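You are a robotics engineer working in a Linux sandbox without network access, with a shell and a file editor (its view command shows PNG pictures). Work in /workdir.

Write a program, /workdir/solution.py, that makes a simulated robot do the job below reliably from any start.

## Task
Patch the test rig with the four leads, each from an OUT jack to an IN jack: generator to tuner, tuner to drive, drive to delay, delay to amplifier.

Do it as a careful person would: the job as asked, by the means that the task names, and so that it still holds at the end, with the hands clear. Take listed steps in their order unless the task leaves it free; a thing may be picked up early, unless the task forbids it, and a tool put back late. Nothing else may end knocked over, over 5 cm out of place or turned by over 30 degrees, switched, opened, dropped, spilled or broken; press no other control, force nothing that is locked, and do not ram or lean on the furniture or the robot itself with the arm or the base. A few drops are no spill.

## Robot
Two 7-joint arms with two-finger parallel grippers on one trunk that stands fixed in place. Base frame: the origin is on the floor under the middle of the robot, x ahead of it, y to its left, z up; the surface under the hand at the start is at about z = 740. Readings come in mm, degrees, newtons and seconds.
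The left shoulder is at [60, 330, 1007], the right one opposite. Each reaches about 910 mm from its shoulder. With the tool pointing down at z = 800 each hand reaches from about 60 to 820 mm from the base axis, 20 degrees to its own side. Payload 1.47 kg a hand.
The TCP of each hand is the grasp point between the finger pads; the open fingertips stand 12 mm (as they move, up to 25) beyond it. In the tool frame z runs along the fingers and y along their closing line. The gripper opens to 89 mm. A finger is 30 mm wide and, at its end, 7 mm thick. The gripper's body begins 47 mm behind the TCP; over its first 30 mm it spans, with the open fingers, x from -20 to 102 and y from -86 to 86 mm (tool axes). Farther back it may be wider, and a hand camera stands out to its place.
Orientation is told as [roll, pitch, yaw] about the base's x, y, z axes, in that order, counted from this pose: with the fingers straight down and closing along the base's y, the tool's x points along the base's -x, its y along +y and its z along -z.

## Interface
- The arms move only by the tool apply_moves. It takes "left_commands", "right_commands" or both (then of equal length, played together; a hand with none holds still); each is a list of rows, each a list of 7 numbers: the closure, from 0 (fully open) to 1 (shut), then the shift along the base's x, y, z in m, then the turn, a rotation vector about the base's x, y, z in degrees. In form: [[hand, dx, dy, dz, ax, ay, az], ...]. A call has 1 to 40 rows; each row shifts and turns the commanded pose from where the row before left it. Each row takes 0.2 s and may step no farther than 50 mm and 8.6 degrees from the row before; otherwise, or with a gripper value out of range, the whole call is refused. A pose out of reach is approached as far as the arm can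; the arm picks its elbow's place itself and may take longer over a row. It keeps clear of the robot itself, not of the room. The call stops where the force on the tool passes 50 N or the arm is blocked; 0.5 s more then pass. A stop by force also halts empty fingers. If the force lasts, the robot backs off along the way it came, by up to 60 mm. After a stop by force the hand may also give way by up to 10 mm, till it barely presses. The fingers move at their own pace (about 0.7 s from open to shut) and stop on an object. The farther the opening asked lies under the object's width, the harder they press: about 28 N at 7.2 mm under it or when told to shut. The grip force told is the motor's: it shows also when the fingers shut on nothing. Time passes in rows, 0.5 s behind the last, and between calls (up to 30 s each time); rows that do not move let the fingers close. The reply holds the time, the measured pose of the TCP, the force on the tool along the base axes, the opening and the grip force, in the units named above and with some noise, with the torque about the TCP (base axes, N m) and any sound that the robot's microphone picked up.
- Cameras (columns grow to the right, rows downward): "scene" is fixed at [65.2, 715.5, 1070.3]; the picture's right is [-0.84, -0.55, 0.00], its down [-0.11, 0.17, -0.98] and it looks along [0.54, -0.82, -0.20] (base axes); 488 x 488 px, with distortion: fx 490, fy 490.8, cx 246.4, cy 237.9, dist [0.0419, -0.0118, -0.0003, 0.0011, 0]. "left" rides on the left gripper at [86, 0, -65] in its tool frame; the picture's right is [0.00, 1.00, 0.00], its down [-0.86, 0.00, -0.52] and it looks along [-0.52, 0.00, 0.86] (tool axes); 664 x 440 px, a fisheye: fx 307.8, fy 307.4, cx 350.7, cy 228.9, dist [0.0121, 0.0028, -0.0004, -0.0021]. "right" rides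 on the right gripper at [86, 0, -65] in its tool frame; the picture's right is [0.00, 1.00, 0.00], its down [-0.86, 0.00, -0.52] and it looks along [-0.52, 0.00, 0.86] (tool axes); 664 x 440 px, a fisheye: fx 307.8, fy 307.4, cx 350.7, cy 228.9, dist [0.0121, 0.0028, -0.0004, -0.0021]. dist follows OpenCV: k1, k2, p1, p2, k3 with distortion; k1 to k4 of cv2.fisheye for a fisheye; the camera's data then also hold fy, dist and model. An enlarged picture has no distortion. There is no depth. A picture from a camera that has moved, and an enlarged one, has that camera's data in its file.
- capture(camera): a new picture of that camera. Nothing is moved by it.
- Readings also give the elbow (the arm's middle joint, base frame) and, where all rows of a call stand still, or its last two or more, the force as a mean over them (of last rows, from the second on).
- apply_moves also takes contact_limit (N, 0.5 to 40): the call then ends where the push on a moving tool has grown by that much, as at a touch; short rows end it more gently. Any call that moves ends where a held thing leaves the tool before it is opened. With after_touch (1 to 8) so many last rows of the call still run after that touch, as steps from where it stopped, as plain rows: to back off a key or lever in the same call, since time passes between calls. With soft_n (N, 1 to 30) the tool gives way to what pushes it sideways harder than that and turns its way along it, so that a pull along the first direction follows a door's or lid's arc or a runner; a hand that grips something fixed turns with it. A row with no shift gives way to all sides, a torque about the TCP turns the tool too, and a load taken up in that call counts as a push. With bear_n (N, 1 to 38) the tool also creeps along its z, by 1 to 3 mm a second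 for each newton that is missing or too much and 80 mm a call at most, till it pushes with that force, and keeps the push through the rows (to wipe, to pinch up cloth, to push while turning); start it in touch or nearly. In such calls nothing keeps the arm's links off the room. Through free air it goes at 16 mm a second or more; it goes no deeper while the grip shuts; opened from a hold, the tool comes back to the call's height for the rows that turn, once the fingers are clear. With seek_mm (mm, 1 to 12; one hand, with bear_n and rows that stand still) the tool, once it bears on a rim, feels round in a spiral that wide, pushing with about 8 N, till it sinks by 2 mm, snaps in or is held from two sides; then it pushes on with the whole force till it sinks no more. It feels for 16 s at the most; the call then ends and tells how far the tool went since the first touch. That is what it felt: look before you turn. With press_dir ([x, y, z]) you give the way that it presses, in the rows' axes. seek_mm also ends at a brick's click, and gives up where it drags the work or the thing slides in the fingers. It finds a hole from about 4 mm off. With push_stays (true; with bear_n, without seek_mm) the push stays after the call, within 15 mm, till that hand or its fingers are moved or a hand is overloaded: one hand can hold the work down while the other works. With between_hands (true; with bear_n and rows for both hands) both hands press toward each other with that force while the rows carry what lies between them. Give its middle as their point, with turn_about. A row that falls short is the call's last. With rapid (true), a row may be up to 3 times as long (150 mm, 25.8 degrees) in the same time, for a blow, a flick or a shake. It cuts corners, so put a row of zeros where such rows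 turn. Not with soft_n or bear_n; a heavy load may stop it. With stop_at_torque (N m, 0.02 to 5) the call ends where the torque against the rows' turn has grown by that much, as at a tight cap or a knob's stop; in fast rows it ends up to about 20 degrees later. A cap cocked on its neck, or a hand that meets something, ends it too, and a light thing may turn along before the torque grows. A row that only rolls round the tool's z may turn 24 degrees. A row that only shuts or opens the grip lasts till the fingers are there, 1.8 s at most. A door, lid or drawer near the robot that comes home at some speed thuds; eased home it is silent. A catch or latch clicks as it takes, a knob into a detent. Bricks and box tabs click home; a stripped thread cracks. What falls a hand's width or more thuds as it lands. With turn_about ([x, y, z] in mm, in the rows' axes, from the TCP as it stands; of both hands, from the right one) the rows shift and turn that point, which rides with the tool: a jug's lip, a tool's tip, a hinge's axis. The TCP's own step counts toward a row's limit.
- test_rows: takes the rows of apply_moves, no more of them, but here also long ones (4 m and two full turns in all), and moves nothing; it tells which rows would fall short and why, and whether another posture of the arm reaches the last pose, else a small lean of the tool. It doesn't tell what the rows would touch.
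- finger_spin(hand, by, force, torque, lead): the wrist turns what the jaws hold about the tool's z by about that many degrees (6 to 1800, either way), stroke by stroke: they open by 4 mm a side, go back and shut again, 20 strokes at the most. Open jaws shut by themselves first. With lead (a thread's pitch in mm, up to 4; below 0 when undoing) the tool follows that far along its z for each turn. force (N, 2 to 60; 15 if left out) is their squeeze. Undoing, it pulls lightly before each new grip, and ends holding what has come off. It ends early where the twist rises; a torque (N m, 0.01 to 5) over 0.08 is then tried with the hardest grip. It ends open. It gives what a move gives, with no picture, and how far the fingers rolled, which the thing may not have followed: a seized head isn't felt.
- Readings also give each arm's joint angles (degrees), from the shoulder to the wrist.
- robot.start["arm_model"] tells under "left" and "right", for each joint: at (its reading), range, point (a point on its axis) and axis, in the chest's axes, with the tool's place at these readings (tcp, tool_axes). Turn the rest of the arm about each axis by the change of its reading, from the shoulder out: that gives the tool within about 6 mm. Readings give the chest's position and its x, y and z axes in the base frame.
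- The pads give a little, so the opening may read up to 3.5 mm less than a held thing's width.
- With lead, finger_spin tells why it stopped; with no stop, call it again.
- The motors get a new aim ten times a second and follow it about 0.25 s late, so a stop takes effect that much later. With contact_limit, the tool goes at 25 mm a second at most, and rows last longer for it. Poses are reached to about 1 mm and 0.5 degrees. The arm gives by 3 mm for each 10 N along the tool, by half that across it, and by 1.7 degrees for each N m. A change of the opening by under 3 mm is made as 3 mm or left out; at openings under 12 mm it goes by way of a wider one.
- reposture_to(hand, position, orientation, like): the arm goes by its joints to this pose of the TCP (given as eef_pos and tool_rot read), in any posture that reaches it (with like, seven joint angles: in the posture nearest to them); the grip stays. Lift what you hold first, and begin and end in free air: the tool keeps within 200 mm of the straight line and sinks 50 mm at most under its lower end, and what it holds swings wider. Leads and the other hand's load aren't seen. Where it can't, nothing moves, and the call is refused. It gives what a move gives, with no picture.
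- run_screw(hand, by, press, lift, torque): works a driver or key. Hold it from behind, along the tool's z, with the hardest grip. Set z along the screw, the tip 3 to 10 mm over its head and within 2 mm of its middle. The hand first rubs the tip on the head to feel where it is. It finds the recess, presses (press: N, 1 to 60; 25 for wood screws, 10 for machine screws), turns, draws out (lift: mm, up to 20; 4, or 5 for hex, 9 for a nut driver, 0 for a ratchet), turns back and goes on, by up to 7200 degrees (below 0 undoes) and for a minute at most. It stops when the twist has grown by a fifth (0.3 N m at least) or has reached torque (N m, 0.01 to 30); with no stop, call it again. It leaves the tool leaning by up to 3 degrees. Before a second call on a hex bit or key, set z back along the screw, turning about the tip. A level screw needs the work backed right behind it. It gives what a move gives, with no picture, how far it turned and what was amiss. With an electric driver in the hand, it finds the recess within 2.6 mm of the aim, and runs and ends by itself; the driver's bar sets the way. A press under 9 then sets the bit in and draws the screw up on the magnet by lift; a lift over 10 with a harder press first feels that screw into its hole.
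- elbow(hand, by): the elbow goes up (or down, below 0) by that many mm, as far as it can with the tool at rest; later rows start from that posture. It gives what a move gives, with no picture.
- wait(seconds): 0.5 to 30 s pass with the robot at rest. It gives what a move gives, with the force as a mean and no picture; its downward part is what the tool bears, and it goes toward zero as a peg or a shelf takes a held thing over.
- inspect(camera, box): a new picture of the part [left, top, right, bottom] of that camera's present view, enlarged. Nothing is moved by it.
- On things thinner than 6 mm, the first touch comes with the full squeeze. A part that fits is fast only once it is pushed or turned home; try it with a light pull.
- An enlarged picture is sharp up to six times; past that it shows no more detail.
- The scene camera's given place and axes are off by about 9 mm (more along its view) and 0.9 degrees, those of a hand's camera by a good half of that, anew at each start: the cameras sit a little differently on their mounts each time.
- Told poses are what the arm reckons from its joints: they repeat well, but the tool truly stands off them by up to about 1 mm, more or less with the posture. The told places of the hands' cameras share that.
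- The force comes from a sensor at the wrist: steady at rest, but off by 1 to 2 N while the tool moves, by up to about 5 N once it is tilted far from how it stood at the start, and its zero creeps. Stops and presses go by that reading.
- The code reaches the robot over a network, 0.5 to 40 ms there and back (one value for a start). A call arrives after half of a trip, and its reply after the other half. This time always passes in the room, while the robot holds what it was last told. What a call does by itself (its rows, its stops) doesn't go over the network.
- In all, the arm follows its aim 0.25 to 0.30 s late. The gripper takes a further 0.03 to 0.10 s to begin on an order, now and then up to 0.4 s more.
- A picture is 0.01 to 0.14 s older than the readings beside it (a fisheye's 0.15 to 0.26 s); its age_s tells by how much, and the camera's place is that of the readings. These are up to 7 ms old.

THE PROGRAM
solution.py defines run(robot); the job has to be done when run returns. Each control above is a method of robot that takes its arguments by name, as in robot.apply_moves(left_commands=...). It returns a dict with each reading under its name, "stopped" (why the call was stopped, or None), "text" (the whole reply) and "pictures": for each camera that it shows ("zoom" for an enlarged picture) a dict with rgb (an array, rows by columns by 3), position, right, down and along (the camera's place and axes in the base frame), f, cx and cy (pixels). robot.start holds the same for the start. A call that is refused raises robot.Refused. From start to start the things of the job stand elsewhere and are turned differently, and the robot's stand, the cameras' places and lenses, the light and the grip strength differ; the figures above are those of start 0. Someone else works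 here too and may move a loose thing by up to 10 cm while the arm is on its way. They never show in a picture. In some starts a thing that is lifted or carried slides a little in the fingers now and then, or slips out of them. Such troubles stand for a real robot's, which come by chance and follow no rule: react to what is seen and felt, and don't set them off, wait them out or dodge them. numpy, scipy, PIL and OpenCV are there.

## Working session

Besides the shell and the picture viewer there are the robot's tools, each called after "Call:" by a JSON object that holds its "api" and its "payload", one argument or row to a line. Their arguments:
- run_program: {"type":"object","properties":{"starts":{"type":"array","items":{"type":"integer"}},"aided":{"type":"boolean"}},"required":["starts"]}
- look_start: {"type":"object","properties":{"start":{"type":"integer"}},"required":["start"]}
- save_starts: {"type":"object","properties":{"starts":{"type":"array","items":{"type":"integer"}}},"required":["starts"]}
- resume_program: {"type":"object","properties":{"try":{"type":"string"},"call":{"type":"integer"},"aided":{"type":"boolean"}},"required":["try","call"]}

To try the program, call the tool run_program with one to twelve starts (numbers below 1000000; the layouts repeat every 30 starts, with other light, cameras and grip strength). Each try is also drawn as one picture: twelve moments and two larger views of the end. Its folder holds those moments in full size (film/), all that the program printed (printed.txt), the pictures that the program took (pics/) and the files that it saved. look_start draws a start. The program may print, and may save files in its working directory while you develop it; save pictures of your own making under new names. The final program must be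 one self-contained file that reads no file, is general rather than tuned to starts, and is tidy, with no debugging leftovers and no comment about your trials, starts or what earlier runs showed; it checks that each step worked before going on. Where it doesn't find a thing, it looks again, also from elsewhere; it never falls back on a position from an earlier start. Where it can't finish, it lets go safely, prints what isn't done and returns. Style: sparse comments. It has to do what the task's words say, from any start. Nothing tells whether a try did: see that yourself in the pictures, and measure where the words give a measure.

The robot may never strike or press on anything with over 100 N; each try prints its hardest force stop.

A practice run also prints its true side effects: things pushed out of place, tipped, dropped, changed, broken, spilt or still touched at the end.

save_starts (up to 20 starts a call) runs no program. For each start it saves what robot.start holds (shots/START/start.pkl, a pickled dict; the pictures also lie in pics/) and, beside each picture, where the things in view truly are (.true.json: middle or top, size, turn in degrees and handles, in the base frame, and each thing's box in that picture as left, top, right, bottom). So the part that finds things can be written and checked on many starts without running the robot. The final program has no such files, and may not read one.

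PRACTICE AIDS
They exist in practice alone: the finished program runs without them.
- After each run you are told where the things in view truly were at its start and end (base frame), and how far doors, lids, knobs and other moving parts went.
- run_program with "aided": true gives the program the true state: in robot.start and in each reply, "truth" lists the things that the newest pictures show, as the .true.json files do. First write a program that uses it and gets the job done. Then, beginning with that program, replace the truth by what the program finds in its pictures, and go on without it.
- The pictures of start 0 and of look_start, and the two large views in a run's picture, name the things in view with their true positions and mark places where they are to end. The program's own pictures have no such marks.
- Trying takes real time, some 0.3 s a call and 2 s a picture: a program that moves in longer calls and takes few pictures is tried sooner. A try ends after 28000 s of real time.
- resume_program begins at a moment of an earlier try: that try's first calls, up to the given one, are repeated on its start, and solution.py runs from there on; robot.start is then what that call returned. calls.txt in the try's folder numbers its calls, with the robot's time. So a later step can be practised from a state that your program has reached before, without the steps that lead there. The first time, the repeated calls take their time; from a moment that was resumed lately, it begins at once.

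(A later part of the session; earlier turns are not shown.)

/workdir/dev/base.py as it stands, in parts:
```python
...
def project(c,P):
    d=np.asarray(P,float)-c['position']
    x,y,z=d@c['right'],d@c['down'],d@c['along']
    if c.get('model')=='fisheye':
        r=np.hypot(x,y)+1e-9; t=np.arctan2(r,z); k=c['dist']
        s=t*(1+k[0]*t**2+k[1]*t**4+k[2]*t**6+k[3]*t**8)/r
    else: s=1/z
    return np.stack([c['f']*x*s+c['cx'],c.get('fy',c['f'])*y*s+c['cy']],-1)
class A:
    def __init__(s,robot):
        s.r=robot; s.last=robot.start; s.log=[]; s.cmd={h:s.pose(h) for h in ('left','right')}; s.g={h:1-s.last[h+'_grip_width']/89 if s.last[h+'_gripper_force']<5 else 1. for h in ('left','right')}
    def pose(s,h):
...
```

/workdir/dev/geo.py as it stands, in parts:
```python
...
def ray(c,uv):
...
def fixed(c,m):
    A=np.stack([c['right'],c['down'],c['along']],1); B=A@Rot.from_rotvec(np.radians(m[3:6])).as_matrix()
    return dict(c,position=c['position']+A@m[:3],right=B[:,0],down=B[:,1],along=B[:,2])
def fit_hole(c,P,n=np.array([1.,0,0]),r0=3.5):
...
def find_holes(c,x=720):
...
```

View /workdir/dev/v.png

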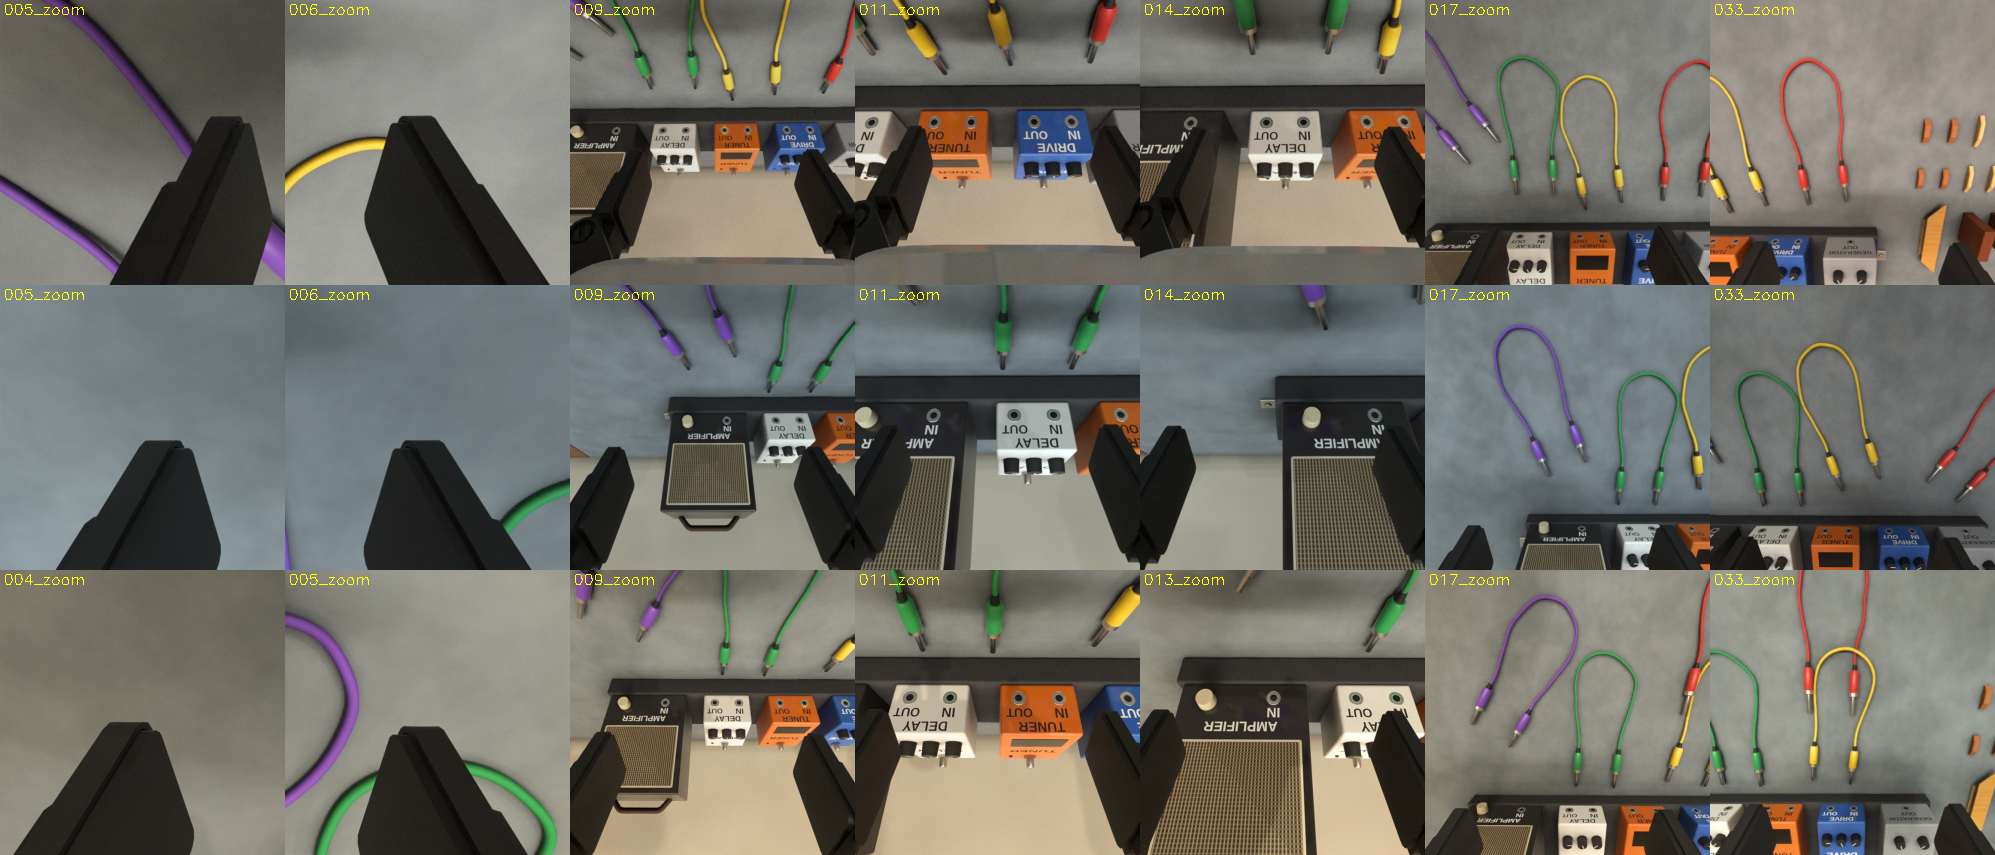

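```bash
cd /workdir/dev; cat > t2.py <<'E'
from geo import *
from base import Rot
import glob
np.set_printoptions(precision=1,suppress=True,linewidth=200)
MOUNT=np.array([86,0,-65.]); 
def corner(c,side):
    g=cv2.GaussianBlur(c['rgb'].astype(np.float32).max(2),(0,0),1.2); H,W=g.shape
    lg=np.log(g+10); thr,_=cv2.threshold((lg*40).astype(np.uint8),0,255,cv2.THRESH_OTSU)
    m=(lg*40<thr).astype(np.uint8); m=cv2.morphologyEx(m,cv2.MORPH_OPEN,np.ones((25,25),np.uint8))
    n,lab,st,_=cv2.connectedComponentsWithStats(m); k=1+st[1:,4].argmax(); m=lab==k
    top=st[k,1]; px=c['f']/110
    xs=np.where(m[top+6])[0]; xs=np.arange(int(xs.mean()-1.5*px),int(xs.mean()+1.5*px))
    def edge(prof):
        d=-ndi.gaussian_filter1d(prof,1.5,axis=1,order=1); i=np.clip(d.argmax(1),1,d.shape[1]-2); r=np.arange(len(i))
        return i+.5*(d[r,i-1]-d[r,i+1])/(d[r,i-1]-2*d[r,i]+d[r,i+1]-1e-9)
    vt=top-10+np.median(edge(g[top-10:top+10,xs].T))
    vs=np.arange(int(top+1.5*px),int(top+7*px)); us=[]
    for v in vs:
        q=np.where(m[v])[0]; u=q.max() if side>0 else q.min()
        us.append(u+side*10-side*edge(g[v,u+side*10-side*np.arange(20)][None])[0])
    f=least_squares(lambda x:x[0]+x[1]*(vs-vt)-us,[us[0],side*.6],loss='cauchy',f_scale=.5)
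    return np.array([f.x[0],vt]),f.x[1]
if __name__=='__main__':
  out=[]
  for s in (2,3,5,7,12,15,21,24):
    L=pickle.load(open(f'/workdir/runs/010_start{s}/log.pkl','rb'))
    for h in ('right','left'):
        O=[];cs=[];ids=[]
        for e in L:
            c=e['pic']
            if e['hand']!=h or not e['tag'].startswith('rig') or c.get('model')=='fisheye': continue
            for P,sc in find_holes(c,700):
                Q,r,q=fit_hole(c,P)
                if q<.12 and sc>.2 and 3<r<4.2 and abs(Q[2]-788)<12:
                    O.append((c,Q,project(c,Q)))
                    for i,cc in enumerate(cs):
                        if abs(cc[1]-Q[1])<14: ids.append(i);break
                    else: ids.append(len(cs)); cs.append(Q)
        F=[e for e in L if e['hand']==h and e['tag']=='finger']
        C=[corner(e['pic'],sd) for e,sd in zip(F,(-1,1))]
        def tips(m):
            o=[]
            for e,(uv,_) in zip(F,C):
                c=e['pic']; A=np.stack([c['right'],c['down'],c['along']],1)
                N=np.array([[0,1,0],[-.8557,0,-.5175],[-.5175,0,.8557]]).T
                cf=fixed(c,m); o.append((N@A.T@(cf['position']-c['position'])+MOUNT,N@A.T@ray(cf,uv)))
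            return o
        def res(x):
            r=[]
            for (c,Q,uv),i in zip(O,ids):
                c=fixed(c,x[:6]); J=np.array([700,x[6+i],788]); r+=list((project(c,J)-uv)*np.linalg.norm(J-c['position'])/c['f'])
            (p1,d1),(p2,d2)=tips(x[:6]); a=p1+d1*(15-p1[0])/d1[0]; b=p2+d2*(15-p2[0])/d2[0]
            return np.r_[r,x[:3]/4*.3,x[3:6]/.5*.3,(a[1]+b[1])*2]
        f=least_squares(res,np.r_[np.zeros(6),[c[1] for c in cs]])
        (p1,d1),(p2,d2)=tips(f.x[:6]); a=p1+d1*(15-p1[0])/d1[0]; b=p2+d2*(15-p2[0])/d2[0]
        print(s,h,len(O),f.x[:3],np.round(f.x[3:6],2)*10,np.sort(f.x[6:]),'rms %.2f'%np.sqrt(np.mean(f.fun[:-7]**2)),a[1:],b[1:],F[0]['read'][h+'_grip_width'])
        out.append(np.r_[a,b])
  print(np.mean(out,0),np.std(out,0))
E
python3 t2.py
```

```text
2 right 10 [ -5.5   1.2 -13.1] [-2.2 -4.8  1.5] [-307.8 -226.  -186.1 -118.2  -78.3  -10.4   29.6] rms 0.14 [-52.    9.7] [52.   9.8] 88.8
2 left 7 [-3.7 -4.   4.3] [-1.6 -1.3 -4.9] [-76.3  -8.6  31.4 121.5] rms 0.09 [-52.2  10.8] [52.2 11.2] 88.8
3 right 6 [-2.3  4.1  7.8] [-2.5 -3.4 -2.1] [-156.8  -75.8  -36.2   31.2] rms 0.09 [-51.4  11.5] [51.4 11. ] 88.8
3 left 13 [ 2.   5.8 -7.4] [ 1.2 -2.9 -1.3] [-77.5 -37.5  30.3  70.2 137.9 177.7 267.5] rms 0.13 [-50.1   7.4] [50.1  7.6] 88.8
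5 right 11 [ 6.3 -1.7 15.1] [ 1.  -5.1 -1.4] [-204.6 -123.   -83.3  -15.7   24.2   92. ] rms 0.14 [-52.4  12.6] [52.4 12.9] 88.8
5 left 12 [-0.5  1.7 15.2] [-4.5  4.   0.6] [-84.2 -16.6  23.2  91.  130.9 220.7] rms 0.08 [-51.3  10.2] [51.3 10.1] 88.8
7 right 7 [-1.  -3.   0.8] [5.4 0.5 0.9] [-107.9  -25.5   14.8   83.4] rms 0.07 [-52.8  12. ] [52.8 11.8] 88.8
7 left 11 [ 3.5 -6.8  7. ] [ 4.  -5.5 -0.5] [-25.9  14.1  82.3 122.4 190.5 230.6 320.9] rms 0.09 [-52.1  10.6] [52.1 10.6] 88.8
12 right 12 [ 1.7 -0.9  7.5] [-1.2  0.8 -3. ] [-208.1 -126.1  -86.   -18.2   21.9   90. ] rms 0.07 [-51.4   9.9] [51.4  9.8] 89.0
12 left 11 [-1.2 -1.6  4.3] [-6.8  0.8  1.2] [-87.2 -18.8  21.3  89.6 129.7 220.2] rms 0.23 [-52.9  11.9] [52.9 11.9] 89.0
15 right 13 [-0.2 -3.7 -0.1] [-0.6  5.8 -4.9] [-308.  -225.8 -185.7 -117.7  -77.8   -9.7   30.3] rms 0.35 [-52.1  11.4] [52.1 11.4] 88.8
15 left 6 [ -0.4  -1.4 -12.4] [-3.2 -3.5 -2.6] [-79.6 -11.3  28.8 118.6] rms 0.05 [-51.5   9.2] [51.5  9.2] 88.8
21 right 9 [ 1.6 -2.2 -3.8] [ 0.6 -1.5 -3.5] [-307.1 -225.6 -185.8 -117.9  -78.1  -10.4   29.4] rms 0.15 [-51.3  10.7] [51.3 10.8] 88.8
21 left 7 [1.2 3.8 5.6] [-1.7  2.  -4.7] [-77.3  -9.4  30.6 120.5] rms 0.17 [-51.1   8.8] [51.1  9.5] 88.8
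24 right 10 [ -1.4   2.3 -13.8] [ 2.   2.4 -5.5] [-208.6 -126.4  -86.3  -18.    22.2   90.7] rms 0.04 [-52.4   9.7] [52.4 10.1] 88.9
24 left 11 [-0.1  1.6  1.8] [-4.6 -0.  -3.5] [-84.6 -16.7  23.2  91.4 131.3 221.3] rms 0.14 [-52.   10.4] [52.  10.8] 88.9
[ 15.  -51.8  10.4  15.   51.8  10.5] [0.  0.7 1.3 0.  0.7 1.2]
```

```bash
cd /workdir/dev; cat > t3.py <<'E'
from t2 import *
import os
np.set_printoptions(precision=2,suppress=True,linewidth=200)
N=np.array([[0,1,0],[-.8557,0,-.5175],[-.5175,0,.8557]]).T
if not os.path.exists('obs.pkl'):
  D=[]
  for s in (2,3,5,7,12,15,21,24):
    L=pickle.load(open(f'/workdir/runs/010_start{s}/log.pkl','rb'))
    for h in ('right','left'):
        O=[];cs=[];ids=[]
        for e in L:
            c=e['pic']
            if e['hand']!=h or not e['tag'].startswith('rig') or c.get('model')=='fisheye': continue
            for P,sc in find_holes(c,700):
                Q,r,q=fit_hole(c,P)
                if q<.12 and sc>.2 and 3<r<4.2 and abs(Q[2]-788)<12:
                    O.append(({k:v for k,v in c.items() if k!='rgb'},Q,project(c,Q),r))
                    for i,cc in enumerate(cs):
                        if abs(cc[1]-Q[1])<14: ids.append(i);break
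                    else: ids.append(len(cs)); cs.append(Q)
        F=[e for e in L if e['hand']==h and e['tag']=='finger']
        C=[({k:v for k,v in e['pic'].items() if k!='rgb'},*corner(e['pic'],sd)) for e,sd in zip(F,(-1,1))]
        D.append((s,h,O,cs,ids,C))
  pickle.dump(D,open('obs.pkl','wb'))
D=pickle.load(open('obs.pkl','rb'))
for y0,z0 in ((51.8,10.5),(51.5,11.5),(52,12)):
  out=[]
  for s,h,O,cs,ids,C in D:
    def res(x):
        r=[]
        for (c,Q,uv,_),i in zip(O,ids):
            c=fixed(c,x[:6]); J=np.array([x[6],x[8+i],x[7]]); r+=list((project(c,J)-uv)*np.linalg.norm(J-c['position'])/c['f']/.2)
        for (c,uv,_),sd in zip(C,(-1,1)):
            c=fixed(dict(c,position=MOUNT,right=N[:,0],down=N[:,1],along=N[:,2]),x[:6]); r+=list((project(c,[15,sd*y0,z0])-uv)*110/c['f']/.1)
        return np.r_[r,x[:3]/8,x[3:6]/.4]
    f=least_squares(res,np.r_[np.zeros(6),700,788,[c[1] for c in cs]])
    rr=[r*np.linalg.norm(np.array([f.x[6],f.x[8+i],f.x[7]])-fixed(c,f.x[:6])['position'])/np.linalg.norm(Q-c['position']) for (c,Q,uv,r),i in zip(O,ids)]
    if y0==51.8: print(s,h,f.x[:8],'rms %.2f'%np.sqrt(np.mean(f.fun[:-10]**2)),f.fun[-10:-6],np.median(rr).round(2))
    out.append(f.x[:8])
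  print(y0,z0,np.mean(out,0),np.std(out,0))
E
python3 t3.py
```

```text
2 right [ -5.48   1.35 -12.05  -0.02  -0.47   0.15 700.67 786.68] rms 0.70 [-0.03 -0.14  0.02  0.14] 3.27
2 left [ -3.63  -3.67   4.61  -0.2   -0.12  -0.43 700.46 788.29] rms 0.53 [ 0.01 -0.87 -0.01  0.86] 3.29
3 right [ -2.48   4.23   6.41  -0.34  -0.32  -0.32 698.76 789.22] rms 0.51 [ 0.    0.73 -0.01 -0.72] 3.5
3 left [  2.09   3.64  -8.44   0.13  -0.29  -0.11 697.95 786.76] rms 0.64 [-0.01 -0.76  0.01  0.76] 3.51
5 right [  6.37  -0.17  14.1    0.14  -0.51  -0.1  699.88 789.72] rms 0.73 [ 0.02 -1.03 -0.01  1.02] 3.5
5 left [ -0.5    1.35  14.67  -0.45   0.4    0.05 699.28 788.02] rms 0.41 [ 0.02  0.37 -0.01 -0.38] 3.53
7 right [ -1.06  -1.8    1.55   0.53   0.06   0.07 701.31 788.58] rms 0.39 [ 0.    0.27 -0.   -0.27] 3.31
7 left [  3.55  -6.66   7.43   0.38  -0.58  -0.05 700.47 787.99] rms 0.45 [ 0.01  0.16 -0.   -0.16] 3.41
12 right [  1.64  -1.46   7.21  -0.14   0.08  -0.32 699.44 787.75] rms 0.36 [ 0.01  0.5  -0.   -0.5 ] 3.39
12 left [ -1.19  -0.42   5.23  -0.69   0.08   0.12 701.41 788.54] rms 1.12 [ 0.01  0.17 -0.01 -0.17] 3.31
15 right [ -0.21  -3.06  -0.25  -0.07   0.59  -0.49 700.2  788.64] rms 1.75 [-0.   -0.09  0.    0.09] 3.4
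15 left [ -0.41  -2.27 -11.96  -0.34  -0.34  -0.26 700.23 787.  ] rms 0.15 [-0.02 -0.07  0.02  0.07] 3.45
21 right [  1.76  -2.51  -4.92  -0.04  -0.22  -0.32 699.19 788.75] rms 0.73 [-0.01 -0.35  0.01  0.34] 3.24
21 left [  1.36   2.82   5.46  -0.19   0.2   -0.37 699.28 787.33] rms 0.99 [ 0.01 -1.52 -0.01  1.53] 3.54
24 right [ -1.27   2.23 -11.89   0.21   0.24  -0.53 701.63 786.82] rms 0.23 [-0.01 -0.95  0.01  0.96] 3.33
24 left [  0.02   1.7    2.16  -0.48  -0.    -0.32 700.36 787.98] rms 0.72 [ 0.01 -0.99 -0.01  0.99] 3.45
51.8 10.5 [  0.04  -0.29   1.21  -0.1   -0.07  -0.2  700.03 788.01] [2.73 2.89 8.48 0.31 0.33 0.21 0.98 0.88]
51.5 11.5 [  0.04  -0.68   2.64  -0.1   -0.07  -0.2  701.   786.88] [2.71 2.87 8.43 0.32 0.33 0.21 0.99 0.9 ]
52 12 [  0.04  -1.15   2.1   -0.1   -0.07  -0.2  700.29 786.79] [2.74 2.9  8.51 0.32 0.33 0.21 0.97 0.86]
```

```bash
cd /workdir/dev; cat > t4.py <<'E'
from t2 import *
np.set_printoptions(precision=2,suppress=True,linewidth=200)
N=np.array([[0,1,0],[-.8557,0,-.5175],[-.5175,0,.8557]]).T
D=pickle.load(open('obs.pkl','rb'))
for y0,z0,x0,sf in ((51.8,10.5,15,2),(51.8,10.5,15,.01),(51.8,12.3,13,.01)):
  out=[]
  for s,h,O,cs,ids,C in D:
    def res(x):
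        r=[]
        for (c,Q,uv,_),i in zip(O,ids):
            c=fixed(c,x[:6]); c['f']=c['f']*(1+x[8]/100); J=np.array([x[6],x[9+i],x[7]]); r+=list((project(c,J)-uv)*np.linalg.norm(J-c['position'])/c['f']/.2)
        for (c,uv,_),sd in zip(C,(-1,1)):
            c=fixed(dict(c,position=MOUNT,right=N[:,0],down=N[:,1],along=N[:,2]),x[:6]); c['f']=c['f']*(1+x[8]/100); r+=list((project(c,[x0,sd*y0,z0])-uv)*110/c['f']/.1)
        return np.r_[r,x[:3]/8,x[3:6]/.4,x[8]/sf]
    f=least_squares(res,np.r_[np.zeros(6),700,788,0,[c[1] for c in cs]],loss='soft_l1')
    if sf==2: print(s,h,f.x[:9],'rms %.2f'%np.sqrt(np.mean(f.fun[:-11]**2)),[round(c[2],3) for c in C])
    out.append(f.x[:9])
  out=np.array(out); print(y0,z0,np.mean(out,0),np.std(out,0)); print(np.corrcoef(out.T)[6:])
E
python3 t4.py
```

```text
2 right [ -5.42   1.36 -11.55  -0.01  -0.49   0.17 700.16 787.    -0.45] rms 0.71 [np.float64(-0.523), np.float64(0.652)]
2 left [ -3.72  -3.63   4.96  -0.18  -0.08  -0.43 700.03 788.51  -0.37] rms 0.55 [np.float64(-0.588), np.float64(0.648)]
3 right [ -2.71   4.17   5.93  -0.37  -0.21  -0.34 699.21 789.     0.52] rms 0.51 [np.float64(-0.663), np.float64(0.72)]
3 left [  2.12   3.63  -8.67   0.13  -0.31  -0.12 698.18 786.6    0.21] rms 0.63 [np.float64(-0.639), np.float64(0.59)]
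5 right [  5.76  -0.32  12.76   0.04  -0.22  -0.15 701.43 788.88   1.5 ] rms 0.69 [np.float64(-0.775), np.float64(0.615)]
5 left [ -0.34   1.29  14.17  -0.49   0.33   0.06 700.   787.65   0.59] rms 0.24 [np.float64(-0.71), np.float64(0.714)]
7 right [ -1.15  -1.84   1.32   0.5    0.1    0.06 701.58 788.48   0.24] rms 0.40 [np.float64(-0.616), np.float64(0.638)]
7 left [  3.56  -6.7    7.03   0.35  -0.58  -0.05 700.96 787.72   0.43] rms 0.44 [np.float64(-0.655), np.float64(0.57)]
12 right [  1.55  -1.48   7.02  -0.15   0.12  -0.33 699.65 787.63   0.21] rms 0.35 [np.float64(-0.676), np.float64(0.613)]
12 left [ -1.17  -0.49   5.17  -0.73   0.07   0.12 701.58 788.62   0.08] rms 1.14 [np.float64(-0.629), np.float64(0.665)]
15 right [ -0.26  -2.87  -0.51   0.04   0.61  -0.51 700.19 788.07   0.21] rms 1.90 [np.float64(-0.615), np.float64(0.6)]
15 left [ -0.83  -2.1  -10.37  -0.25  -0.17  -0.29 698.59 787.87  -1.43] rms 0.13 [np.float64(-0.555), np.float64(0.567)]
21 right [  1.81  -2.47  -4.59  -0.02  -0.24  -0.3  698.84 788.92  -0.31] rms 0.75 [np.float64(-0.611), np.float64(0.568)]
21 left [  1.55   2.69   4.87  -0.27   0.12  -0.36 700.13 787.08   0.65] rms 0.99 [np.float64(-0.698), np.float64(0.651)]
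24 right [ -1.23   2.26 -11.58   0.23   0.23  -0.53 701.27 787.01  -0.29] rms 0.16 [np.float64(-0.588), np.float64(0.6)]
24 left [ -0.04   1.65   2.35  -0.51   0.03  -0.3  700.22 788.2   -0.18] rms 0.75 [np.float64(-0.657), np.float64(0.646)]
51.8 10.5 [ -0.03  -0.3    1.14  -0.11  -0.04  -0.21 700.13 787.95   0.1 ] [2.67 2.85 8.02 0.32 0.3  0.22 1.02 0.74 0.62]
[[ 0.06 -0.22  0.35  0.17  0.21  0.26  1.    0.19  0.39]
 [ 0.05 -0.31  0.46 -0.22  0.01 -0.05  0.19  1.    0.17]
 [ 0.56  0.17  0.73  0.08  0.08  0.16  0.39  0.17  1.  ]]
51.8 10.5 [  0.05  -0.29   1.2   -0.1   -0.08  -0.2  700.03 788.     0.  ] [2.73 2.87 8.48 0.33 0.33 0.22 0.98 0.86 0.  ]
[[-0.32 -0.34 -0.15  0.09  0.13  0.14  1.   -0.02 -0.53]
 [ 0.31 -0.19  0.7  -0.09 -0.07  0.06 -0.02  1.    0.13]
 [ 0.34  0.17  0.52 -0.05  0.21  0.35 -0.53  0.13  1.  ]]
51.8 12.3 [  0.05   0.49   3.78  -0.1   -0.08  -0.2  702.6  787.21   0.  ] [2.73 2.86 8.48 0.33 0.33 0.22 0.98 0.86 0.  ]
[[-0.32 -0.34 -0.15  0.09  0.13  0.15  1.   -0.02 -0.53]
 [ 0.31 -0.18  0.7  -0.09 -0.07  0.06 -0.02  1.    0.13]
 [ 0.34  0.17  0.52 -0.05  0.21  0.35 -0.53  0.13  1.  ]]
```

```bash
cd /workdir; mkdir -p src; cat > src/a_core.py <<'E'
"""Patches the test rig: generator > tuner > drive > delay > amplifier."""
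import itertools
from dataclasses import dataclass

import cv2
import numpy as np
from scipy import ndimage
from scipy.optimize import least_squares
from scipy.spatial.transform import Rotation

CHAIN = ("generator", "tuner", "drive", "delay", "amplifier")
UP = np.array([0.0, 0.0, 1.0])
BENCH = 740.0

# Sizes in mm. Places on a plug are counted from its middle toward its tip.
JACK_HEIGHT, JACK_PITCH, HOLE_RADIUS = 48.0, 40.0, 3.5
PLUG_RADIUS, PLUG_TIP, PLUG_SHOULDER, PLUG_TAIL = 7.0, 38.0, 8.0, -37.0
GRASP_AT = -12.0

# The gripper and its camera, in the tool frame.
TOOL_DOWN = np.diag([-1.0, 1.0, -1.0])
FULL_OPENING, FINGER_HALF_WIDTH, FINGER_LENGTH = 89.0, 15.0, 25.2
FINGER_CORNER = np.array([15.0, 51.8, 10.5])
CAMERA_PLACE = np.array([86.0, 0.0, -65.0])
CAMERA_AXES = np.array([[0.0, -0.8557, -0.5175], [1.0, 0.0, 0.0], [0.0, -0.5175, 0.8557]])
PITCH = -10.0


class Setback(Exception):
    """A step did not work; it can be tried again."""


def unit(v):
    return v / np.linalg.norm(v, axis=-1, keepdims=True)


def heading(yaw, rise=0.0):
    a, b = np.radians([yaw, rise])
    return np.array([np.cos(a) * np.cos(b), np.sin(a) * np.cos(b), np.sin(b)])


def wrap(angle):
    return (angle + 180.0) % 360.0 - 180.0


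def tool_axes(angles):
    return Rotation.from_euler("xyz", angles, degrees=True).as_matrix() @ TOOL_DOWN


def disc(radius):
    span = np.arange(-int(radius), int(radius) + 1)
    return (np.hypot(span[:, None], span[None]) <= radius).astype(np.uint8)


class View:
    """A picture with its camera. The mount is the camera's true shift and turn on the hand."""

    def __init__(self, picture, mount=None):
        self.picture = picture
        self.rgb = picture.get("rgb")
        self.f = np.array([picture["f"], picture.get("fy", picture["f"])])
        self.centre = np.array([picture["cx"], picture["cy"]])
        self.fisheye = picture["dist"] if picture.get("model") == "fisheye" else None
        self.position = np.array(picture["position"], float)
        self.axes = np.stack([picture["right"], picture["down"], picture["along"]], 1)
        if mount is not None:
            self.position = self.position + self.axes @ mount[:3]
            self.axes = self.axes @ Rotation.from_rotvec(mount[3:], degrees=True).as_matrix()

    def _bend(self, angle):
        return np.polyval([*self.fisheye[::-1], 1.0], angle ** 2)

    def project(self, points):
        local = (np.asarray(points, float) - self.position) @ self.axes
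        if self.fisheye is None:
            scale = 1.0 / np.maximum(local[..., 2], 1e-3)
        else:
            radius = np.hypot(local[..., 0], local[..., 1]) + 1e-9
            angle = np.arctan2(radius, local[..., 2])
            scale = angle * self._bend(angle) / radius
        return local[..., :2] * scale[..., None] * self.f + self.centre

    def ray(self, pixels):
        flat = (np.asarray(pixels, float) - self.centre) / self.f
        depth = np.ones(flat.shape[:-1])
        if self.fisheye is not None:
            angle = radius = np.linalg.norm(flat, axis=-1) + 1e-9
            for _ in range(6):
                angle = radius / self._bend(angle)
            depth = radius / np.tan(angle)
        return unit(np.concatenate([flat, depth[..., None]], -1) @ self.axes.T)

    def hit(self, pixels, point, normal):
        ray = self.ray(pixels)
        return self.position + ray * ((point - self.position) @ normal / (ray @ normal))[..., None]

    def shows(self, points):
        pixels = self.project(points)
        return np.all((pixels >= 1) & (pixels <= np.array(self.rgb.shape[1::-1]) - 2), -1)

    def sample(self, image, points):
        """The image's values at a two-dimensional array of points."""
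        pixels = self.project(points).astype(np.float32)
        return cv2.remap(image, pixels, None, cv2.INTER_LINEAR, borderMode=cv2.BORDER_REPLICATE)

    def mm_per_pixel(self, point):
        return np.linalg.norm(point - self.position) / self.f[0]


class Hand:
    def __init__(self, robot, name):
        self.robot, self.name = robot, name
        self.side = 1 if name == "left" else -1
        self.reply = robot.start
        self.lens = robot.start["pictures"][name]
        self.opening = FULL_OPENING
        self.mount = np.zeros(6)
        self.rig = None

    def reading(self, what):
        return np.array(self.reply[f"{self.name}_{what}"], float)

    @property
    def position(self):
        return self.reading("eef_pos")

    @property
    def angles(self):
        roll, pitch, yaw = self.reading("tool_rot")
        return np.array([roll, pitch, self.unwound(yaw)])

    @property
    def axes(self):
        return tool_axes(self.angles)

    @property
    def width(self):
        return float(self.reading("grip_width"))

    def unwound(self, yaw):
        """The wrist turns far one way and little the other; this is the yaw within its range."""
        return wrap(yaw - 105 * self.side) + 105 * self.side

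    def rows(self, path, step=45.0):
        closure = 1.0 - self.opening / FULL_OPENING
        rows, place, angles = [], self.position, self.angles
        for goal, goal_angles in path:
            goal_angles = angles if goal_angles is None else np.array(goal_angles, float)
            count = int(max(np.linalg.norm(goal - place) / step, np.abs(goal_angles - angles).sum() / 8)) + 1
            frames = [tool_axes(a) for a in np.linspace(angles, goal_angles, count + 1)]
            for before, after in zip(frames, frames[1:]):
                turn = Rotation.from_matrix(after @ before.T).as_rotvec(degrees=True)
                rows.append([closure, *((goal - place) / count / 1000).tolist(), *turn.tolist()])
            place, angles = np.array(goal, float), goal_angles
        return rows

    def still(self, count):
        return [[1.0 - self.opening / FULL_OPENING] + [0.0] * 6] * count

    def play(self, rows, **options):
        """Plays the rows; tells whether they ran to their end."""
        for first in range(0, len(rows), 40):
            self.reply = self.robot.apply_moves(**{f"{self.name}_commands": rows[first:first + 40]}, **options)
            if self.reply["stopped"]:
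                return False
        return True

    def follow(self, path, step=45.0):
        """Goes through poses (place, angles or None) in free air."""
        done = self.play(self.rows(path, step) + self.still(2))
        place, angles = path[-1]
        turned = 0.0 if angles is None else np.abs(self.angles - angles).max()
        if not done or np.linalg.norm(self.position - place) > 8 or turned > 5:
            raise Setback(f"the {self.name} hand did not get to {np.round(place)}")

    def move(self, place, angles=None, step=45.0):
        self.follow([(np.array(place, float), angles)], step)

    def feel(self, place, limit, step=1.5):
        """Moves slowly toward the place; tells whether it touched something."""
        return not self.play(self.rows([(place, None)], step), contact_limit=limit)

    def reaches(self, path):
        rows = self.rows(path, 400.0)
        merged = [[rows[0][0], *np.sum(rows[i:i + 3], 0)[1:].tolist()] for i in range(0, len(rows), 3)]
        rows = rows if len(rows) <= 40 else merged[:40]
        return "fall short" not in self.robot.test_rows(**{f"{self.name}_commands": rows})["text"]

    def set_opening(self, opening):
        self.opening = opening
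        self.play(self.still(4))

    def nominal_picture(self, place, axes):
        right, down, along = (axes @ CAMERA_AXES).T
        return dict(self.lens, position=place + axes @ CAMERA_PLACE, right=right, down=down, along=along)

    def look(self):
        return View(self.robot.capture(camera=self.name)["pictures"][self.name], self.mount)

    def zoom(self, point, half):
        """An enlarged picture round the point; half is half its width in pixels of the plain picture."""
        pixel = View(self.nominal_picture(self.position, self.axes), self.mount).project(point)
        u, v = np.clip(pixel, half, np.array(self.lens["rgb"].shape[1::-1]) - 1 - half).astype(int).tolist()
        reply = self.robot.inspect(camera=self.name, box=[u - half, v - half, u + half, v + half])
        return View(reply["pictures"]["zoom"], self.mount)

    def rise(self, height):
        if self.position[2] < height - 5:
            self.move([*self.position[:2], height], step=30)

    def park(self):
        place = np.array([420.0, 310.0 * self.side, BENCH + 260])
        if np.linalg.norm(self.position - place) > 15:
            self.rise(BENCH + 150)
            self.move(place, (0, 0, 0))


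E
cat > src/b_rig.py <<'E'
def edge_index(profiles, sigma):
    """Where each row rises most steeply, to a fraction of a sample, and how steeply."""
    slope = ndimage.gaussian_filter1d(profiles, sigma, axis=1, order=1, mode="nearest")
    rows, best = np.arange(len(slope)), slope[:, 1:-1].argmax(1) + 1
    before, peak, after = slope[rows, best - 1], slope[rows, best], slope[rows, best + 1]
    return best + np.clip(0.5 * (before - after) / (before - 2 * peak + after - 1e-9), -1, 1), peak


def finger_corner(view, side):
    """The pixel of the outer corner of a fingertip that stands dark against the bench."""
    grey = cv2.GaussianBlur(view.rgb.max(2).astype(np.float32), (0, 0), 1.2)
    _, dark = cv2.threshold((40 * np.log(grey + 10)).astype(np.uint8), 0, 1, cv2.THRESH_BINARY_INV + cv2.THRESH_OTSU)
    mm = view.f[0] / 110
    count, labels, stats, _ = cv2.connectedComponentsWithStats(cv2.morphologyEx(dark, cv2.MORPH_OPEN, disc(0.7 * mm)))
    if count < 2:
        return None
    best = 1 + stats[1:, cv2.CC_STAT_AREA].argmax()
    finger, top = labels == best, stats[best, cv2.CC_STAT_TOP]
    if not 12 < top < len(grey) - 8 * mm:
        return None
    end = np.flatnonzero(finger[top + 8])
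    rows = np.arange(int(top + 1.5 * mm), int(top + 7 * mm))
    outer = np.array([np.flatnonzero(finger[v])[0 if side < 0 else -1] if finger[v].any() else 0 for v in rows])
    if not 3.5 * mm < len(end) < 10 * mm or outer.min() < 12 or outer.max() > grey.shape[1] - 12:
        return None
    columns = np.arange(int(end.mean() - 1.5 * mm), int(end.mean() + 1.5 * mm))
    v = top - 10 + np.median(edge_index(-grey[top - 10:top + 10, columns].T, 1.5)[0])
    across = outer[:, None] + side * (np.arange(20) - 10)
    edge = outer + side * (edge_index(grey[rows[:, None], across], 1.5)[0] - 10)
    line = least_squares(lambda x: x[0] + x[1] * (rows - v) - edge, [edge[0], 0.6 * side], loss="cauchy", f_scale=0.5)
    return np.array([line.x[0], v]) if 0.4 < side * line.x[1] < 0.9 else None


def ring_score(patch, mm):
    """High where a dark spot of a hole's size has a brighter ring all round; mm is pixels per mm."""
    image = np.log(patch + 15)
    dy, dx = np.mgrid[-int(6 * mm):int(6 * mm) + 1, -int(6 * mm):int(6 * mm) + 1] / mm
    band = (np.hypot(dx, dy) > 4.2) & (np.hypot(dx, dy) < 5.6)
    sectors = [band & (np.cos(np.arctan2(dy, dx) - k * np.pi / 4) > 0.92) for k in range(8)]
    ring = np.min([cv2.filter2D(image, -1, (s / s.sum()).astype(np.float32)) for s in sectors], 0)
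    return cv2.GaussianBlur(ring - cv2.dilate(image, disc(1.9 * mm)), (0, 0), 0.5 * mm)


def fit_hole(view, centre, normal, most=0.15):
    """Fits a circle to the hole's rim in the plane through centre; gives its middle, or None."""
    grey, across = view.rgb.astype(np.float32).mean(2), np.cross(UP, normal)
    angles = np.linspace(0, 2 * np.pi, 72, endpoint=False)
    spokes = np.cos(angles)[:, None] * across + np.sin(angles)[:, None] * UP
    radius = HOLE_RADIUS
    for _ in range(3):
        radii = np.arange(0.5 * radius, 1.45 * radius, 0.04)
        profiles = view.sample(grey, centre + spokes[:, None] * radii[:, None])
        rim = radii[0] + 0.04 * edge_index(np.log(profiles + 15), 3)[0]
        fit = least_squares(lambda x: x[0] * np.cos(angles) + x[1] * np.sin(angles) + x[2] - rim,
                            [0, 0, radius], loss="cauchy", f_scale=0.1)
        centre, radius = centre + fit.x[0] * across + fit.x[1] * UP, fit.x[2]
        if not 2.6 < radius < 4.5:
            return None
    return centre if np.median(np.abs(fit.fun)) < most else None


def find_holes(view, face_x):
    """The jacks in the picture, as points at a jack's height."""
    normal = np.array([1.0, 0.0, 0.0])
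    ys, zs = np.meshgrid(view.position[1] + np.arange(-220, 220, 0.5), BENCH + JACK_HEIGHT + np.arange(-30, 30, 0.5))
    grid = np.stack([np.full_like(ys, face_x), ys, zs], -1)
    score = ring_score(view.sample(view.rgb.astype(np.float32).mean(2), grid), 2)
    score *= ndimage.binary_erosion(view.shows(grid), iterations=13)
    peaks = grid[(score == ndimage.maximum_filter(score, 21)) & (score > 0.2)]
    holes = [fit_hole(view, peak, normal) for peak in peaks]
    return [view.hit(view.project(h), (BENCH + JACK_HEIGHT) * UP, UP) for h in holes if h is not None]


@dataclass
class Rig:
    """The line of the jacks, as one hand sees it."""
    x: float
    slope: float
    z: float

    @property
    def normal(self):
        return unit(np.array([1.0, -self.slope, 0.0]))

    @property
    def yaw(self):
        return -np.degrees(np.arctan(self.slope))

    def at(self, y):
        return np.array([self.x + self.slope * y, y, self.z])

    def distance(self, points):
        return (self.at(0.0) - points) @ self.normal


def group_by_y(sightings, gap=14.0):
    groups = []
    for sighting in sorted(sightings, key=lambda s: s[1][1]):
        if groups and sighting[1][1] - groups[-1][-1][1][1] < gap:
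            groups[-1].append(sighting)
        else:
            groups.append([sighting])
    return groups


def calibrate(hand, corners, sightings):
    """Solves for the camera's mount and the line of the jacks from fingertips and jacks seen."""
    groups = group_by_y(sightings)
    seen = [(k, view.picture, view.project(hole)) for k, group in enumerate(groups) for view, hole in group]

    def errors(x):
        mount, rig, ys = x[:6], Rig(x[6], x[7] / 100, x[8]), x[9:]
        out = [mount[:3] / 8, mount[3:] / 0.4, [x[7] / 10, (rig.z - BENCH - JACK_HEIGHT) / 3]]
        for picture, pixel, side in corners:
            view, corner = View(picture, mount), FINGER_CORNER * [1, side, 1]
            out.append((view.project(corner) - pixel) * view.mm_per_pixel(corner) / 0.1)
        for k, picture, pixel in seen:
            view, jack = View(picture, mount), rig.at(ys[k])
            out.append((view.project(jack) - pixel) * view.mm_per_pixel(jack) / 0.2)
        return np.concatenate(out)

    first = [*hand.mount, np.median([s[1][0] for s in sightings]), 0, BENCH + JACK_HEIGHT, *[g[0][1][1] for g in groups]]
    x = least_squares(errors, first, loss="soft_l1").x
    hand.mount, hand.rig = x[:6], Rig(x[6], x[7] / 100, x[8])


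def see_fingers(hand):
    """Finds the fingertips in the hand's own camera, which fixes where that camera sits."""
    hand.opening = FULL_OPENING
    for place, pitch in (([350, 200, 120], 5), ([300, 120, 140], 12), ([330, 280, 150], 8), ([480, 200, 260], -50)):
        hand.move([place[0], place[1] * hand.side, BENCH + place[2]], (0, pitch, 0))
        corners = []
        for side in (-1, 1):
            view = hand.zoom(hand.position + hand.axes @ (FINGER_CORNER * [1, side, 1]), 55)
            in_tool = hand.nominal_picture(np.zeros(3), np.eye(3))
            picture = dict(view.picture, **{key: in_tool[key] for key in ("position", "right", "down", "along")})
            corners.append((picture, finger_corner(view, side), side))
        if all(pixel is not None for _, pixel, _ in corners):
            fit = least_squares(lambda t: np.concatenate([
                View(picture, np.r_[t, 0, 0, 0]).project(FINGER_CORNER * [1, side, 1]) - pixel
                for picture, pixel, side in corners]), np.zeros(3))
            if np.abs(fit.fun).max() < 30 and np.linalg.norm(fit.x) < 30:
                hand.mount = np.r_[fit.x, 0, 0, 0]
                return corners
    raise Setback(f"the {hand.name} camera did not find its fingertips")


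def sweep_rig(hand, shift):
    """Pictures of the rig's front from a few places; gives (view, jack) pairs."""
    views = []
    for x, y, z in ((480, 130, 215), (560, 0, 140), (560, 120, 150), (560, 240, 140)):
        place = np.array([x + shift[0], (y + shift[1]) * hand.side, BENCH + z + shift[2]])
        hand.move(place, (0, -35, 0))
        views.append(hand.zoom(place + 100 * hand.axes @ CAMERA_AXES[:, 2] + hand.axes @ CAMERA_PLACE, 165))
    rough = [hole[0] for view in views for hole in find_holes(view, views[1].position[0] + 250)]
    if len(rough) < 3:
        return []
    face_x = np.median(rough)
    return [(view, hole) for view in views for hole in find_holes(view, face_x) if abs(hole[0] - face_x) < 25]


def read_face(view, jack, normal):
    """The paint round a jack and the width of the word above it."""
    rgb, across = view.rgb.astype(np.float32), np.cross(UP, normal)
    spots = np.array([[(y, z) for y in (-11, -9.5, 9.5, 11)] for z in (-4, -2, 0, 2, 4)], float)
    paint = np.median(view.sample(rgb, jack + spots[..., :1] * across + spots[..., 1:] * UP).reshape(-1, 3), 0)
    ys, zs = np.meshgrid(np.arange(-13, 13, 0.25), np.arange(11, 17, 0.25))
    ink = np.abs(view.sample(rgb, jack + ys[..., None] * across + zs[..., None] * UP) - paint).sum(2)
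    columns = np.flatnonzero((ink > 0.55 * np.percentile(ink, 97)).mean(0) > 0.12)
    return paint, 0.25 * np.ptp(columns) if len(columns) else 0.0


def name_jacks(found):
    """From (y, paint, word width) of each jack to {(device, "IN" or "OUT"): y}."""
    jacks = {}
    for y, paint, word in found:
        red, _, blue = paint / paint.sum()
        partner = [w for other, _, w in found if abs(abs(other - y) - JACK_PITCH) < 5]
        way = "OUT" if word > (partner[0] if partner else 18.0) else "IN"
        if not partner:
            device = "generator" if way == "OUT" else "amplifier"
        else:
            device = "tuner" if red > 0.5 else "drive" if blue > 0.45 else "delay"
        if (device, way) in jacks:
            return {}
        jacks[device, way] = y
    return jacks


def survey(hands):
    """Calibrates both cameras and gives the four links as pairs of jacks' y: (OUT, IN)."""
    corners, sightings = {}, {hand: [] for hand in hands}
    for shift in ((0, 0, 0), (10, 60, 25), (-40, 130, 10), (20, -30, 50)):
        for hand in hands:
            if hand not in corners:
                corners[hand] = see_fingers(hand)
            sightings[hand] += sweep_rig(hand, shift)
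            hand.park()
        everything = []
        for hand in hands:
            if len(sightings[hand]) >= 5:
                calibrate(hand, corners[hand], sightings[hand])
                for old, hole in sightings[hand]:
                    view = View(old.picture, hand.mount)
                    jack = view.hit(old.project(hole), hand.rig.at(0.0), hand.rig.normal)
                    if abs(jack[2] - hand.rig.z) < 2:
                        everything.append((view, jack, hand.rig.normal))
        found = []
        for group in group_by_y(everything):
            squarest = min(group, key=lambda s: abs(s[0].position[1] - s[1][1]) + 0.3 * (s[0].position[2] - s[1][2]))
            found.append((np.median([s[1][1] for s in group]), *read_face(*squarest)))
        jacks = name_jacks(found)
        wanted = [((a, "OUT"), (b, "IN")) for a, b in zip(CHAIN, CHAIN[1:])]
        if all(hand.rig for hand in hands) and all(end in jacks for link in wanted for end in link):
            return [[Jack(" ".join(end), jacks[end]) for end in link] for link in wanted]
    raise Setback("the jacks were not all found")


@dataclass(eq=False)
class Jack:
    name: str
    y: float
    colour: str = None


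E
cat > dev/hooks.py <<'E'
import pickle
LOG=[]; TAG=['']; TRUTH=[None]
np.set_printoptions(precision=1,suppress=True,linewidth=200)
class Spy:
    def __init__(s,r): s.r=r; s.start=r.start; s.Refused=r.Refused; s.n=0; s.last=r.start
    def __getattr__(s,k):
        f=getattr(s.r,k)
        def g(**a):
            o=f(**a); s.n+=1
            if k in('capture','inspect'):
                TRUTH[0]=o.get('truth')
                LOG.append(dict(n=s.n,tag=TAG[0],hand=a['camera'],pic=list(o['pictures'].values())[0],truth=o.get('truth'),read={k:v for k,v in s.last.items() if k not in('pictures','truth','arm_model')}))
            elif k!='test_rows': s.last=o
            return o
        return g
def savelog(hands):
    for e in LOG:
        e['pic']=dict(e['pic']); e['png']=cv2.imencode('.png',e['pic'].pop('rgb'),[cv2.IMWRITE_PNG_COMPRESSION,1])[1]
    pickle.dump(dict(log=LOG,mount={h.name:h.mount for h in hands},rig={h.name:(h.rig.x,h.rig.slope,h.rig.z) for h in hands if h.rig}),open('log.pkl','wb'))
def say(h,*a):
    print(f'[{h.robot.n}]',h.name,*a,h.position,h.angles,'F',h.reading('force'),'w',h.width,[l[:70] for l in h.reply['text'].split('\n') if not l.startswith(('left_','right_','time','chest','left joints','right joints'))])
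E
cat > dev/exp1.py <<'E'
def tplugs(col=None):
    return [(t['name'].split()[0],np.array(t['centre']),t['yaw']+90,t['tilt']) for t in TRUTH[0] if t['name'].endswith('plug') and (col is None or t['name'].startswith(col))]
def run(robot):
    robot=Spy(robot); hands=[Hand(robot,'right'),Hand(robot,'left')]
    try:
        for h in hands: h.park()
        TAG[0]='survey'; links=survey(hands)
        print(links,[(h.mount,h.rig) for h in hands])
        order=[('purple',links[3]),('green',links[2]),('yellow',links[1]),('red',links[0])]
        for col,link in order:
            js=sorted(link,key=lambda j:j.y)
            for k,jack in enumerate(js):
                try:
                    h=hands[0] if jack.y<0 else hands[1]
                    hands[1 if h is hands[0] else 0].park()
                    TAG[0]='top'; h.opening=FULL_OPENING; h.rise(890)
                    for p,pit in (([560,jack.y*.8+40,990],10),([500,jack.y*.8-40,990],0)):
                        h.move(p,(0,pit,0)); h.look()
                    P=sorted([p for p in tplugs(col) if p[1][2]<775],key=lambda p:p[1][1])
                    _,c,yaw,tilt=P[0]; yaw=wrap(yaw); print('==',col,jack,c,yaw,tilt)
                    d=heading(yaw); G=c+GRASP_AT*d
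                    for h2 in (h,hands[1 if h is hands[0] else 0]):
                        ang=(0,PITCH,h2.unwound(yaw)); z=tool_axes(ang)[:,2]
                        if h2 is not h: h.park()
                        if h2.reaches([(G-20.7*z+[0,0,110],ang),(G-20.7*z,ang)]): h=h2; break
                    else: print('NO HAND'); continue
                    h.opening=30; TAG[0]='hover'
                    h.move(G-20.7*z+[0,0,110],ang); h.zoom(G,90)
                    h.move(G-20.7*z+[0,0,45],ang); h.zoom(G,90)
                    _,c,yaw,tilt=min(tplugs(col),key=lambda p:np.linalg.norm(p[1]-c)); d=heading(yaw); G=c+GRASP_AT*d; G[2]=747
                    ang=(0,PITCH,h.unwound(yaw)); z=tool_axes(ang)[:,2]
                    h.move(G-20.7*z+[0,0,20],ang)
                    t=h.feel(G-20.7*z-[0,0,3],3,step=2); say(h,'down',t)
                    h.move(h.position+[0,0,.6],step=2)
                    h.set_opening(0); say(h,'shut')
                    TAG[0]='shut'; h.zoom(G+15*d,70)
                    tip=h.axes.T@(G+50*d-h.position)
                    h.move(h.position+[0,0,70]-10*d,step=20); TAG[0]='lift'; h.zoom(G+[0,0,70],70)
                    ang=(0,PITCH,h.rig.yaw); R=tool_axes(ang); J=h.rig.at(jack.y); n=h.rig.normal
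                    h.follow([(J-25*n-R@tip+[0,0,35],ang),(J-15*n-R@tip,ang)],step=20)
                    TAG[0]='pre'; v=h.zoom(J-25*n,60); hole=fit_hole(v,J,n); print('hole',hole if hole is None else hole-J,[p[1:] for p in tplugs(col)], 'tip',h.position+h.axes@tip)
                    if hole is not None: J=hole
                    h.move(J-4*n-R@tip,ang,step=5); h.move(J-4*n-R@tip,ang,step=5)
                    t=h.feel(h.position+11*n,5,step=1); say(h,'enter',t,h.position+h.axes@tip-J)
                    h.play(h.still(5),bear_n=30,seek_mm=4,press_dir=n.tolist(),turn_about=(h.axes@tip).tolist()); say(h,'seek',h.position+h.axes@tip-J)
                    h.set_opening(28); h.move(h.position+[-14,0,80],step=15); TAG[0]='after'; h.zoom(J-25*n,70)
                    print('after',[p[1:] for p in tplugs(col)])
                except Setback as e:
                    print('SETBACK',e); say(h); h.set_opening(30); h.rise(900)
        for h in hands: h.park()
        TAG[0]='end'
        for h in hands: h.move([520,130*h.side,1000],(0,0,0)); h.look(); h.park()
    finally: savelog(hands)
E
cat src/a_core.py src/b_rig.py dev/hooks.py dev/exp1.py > solution.py; python3 -c "import solution"
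```

```text
(no output)
```

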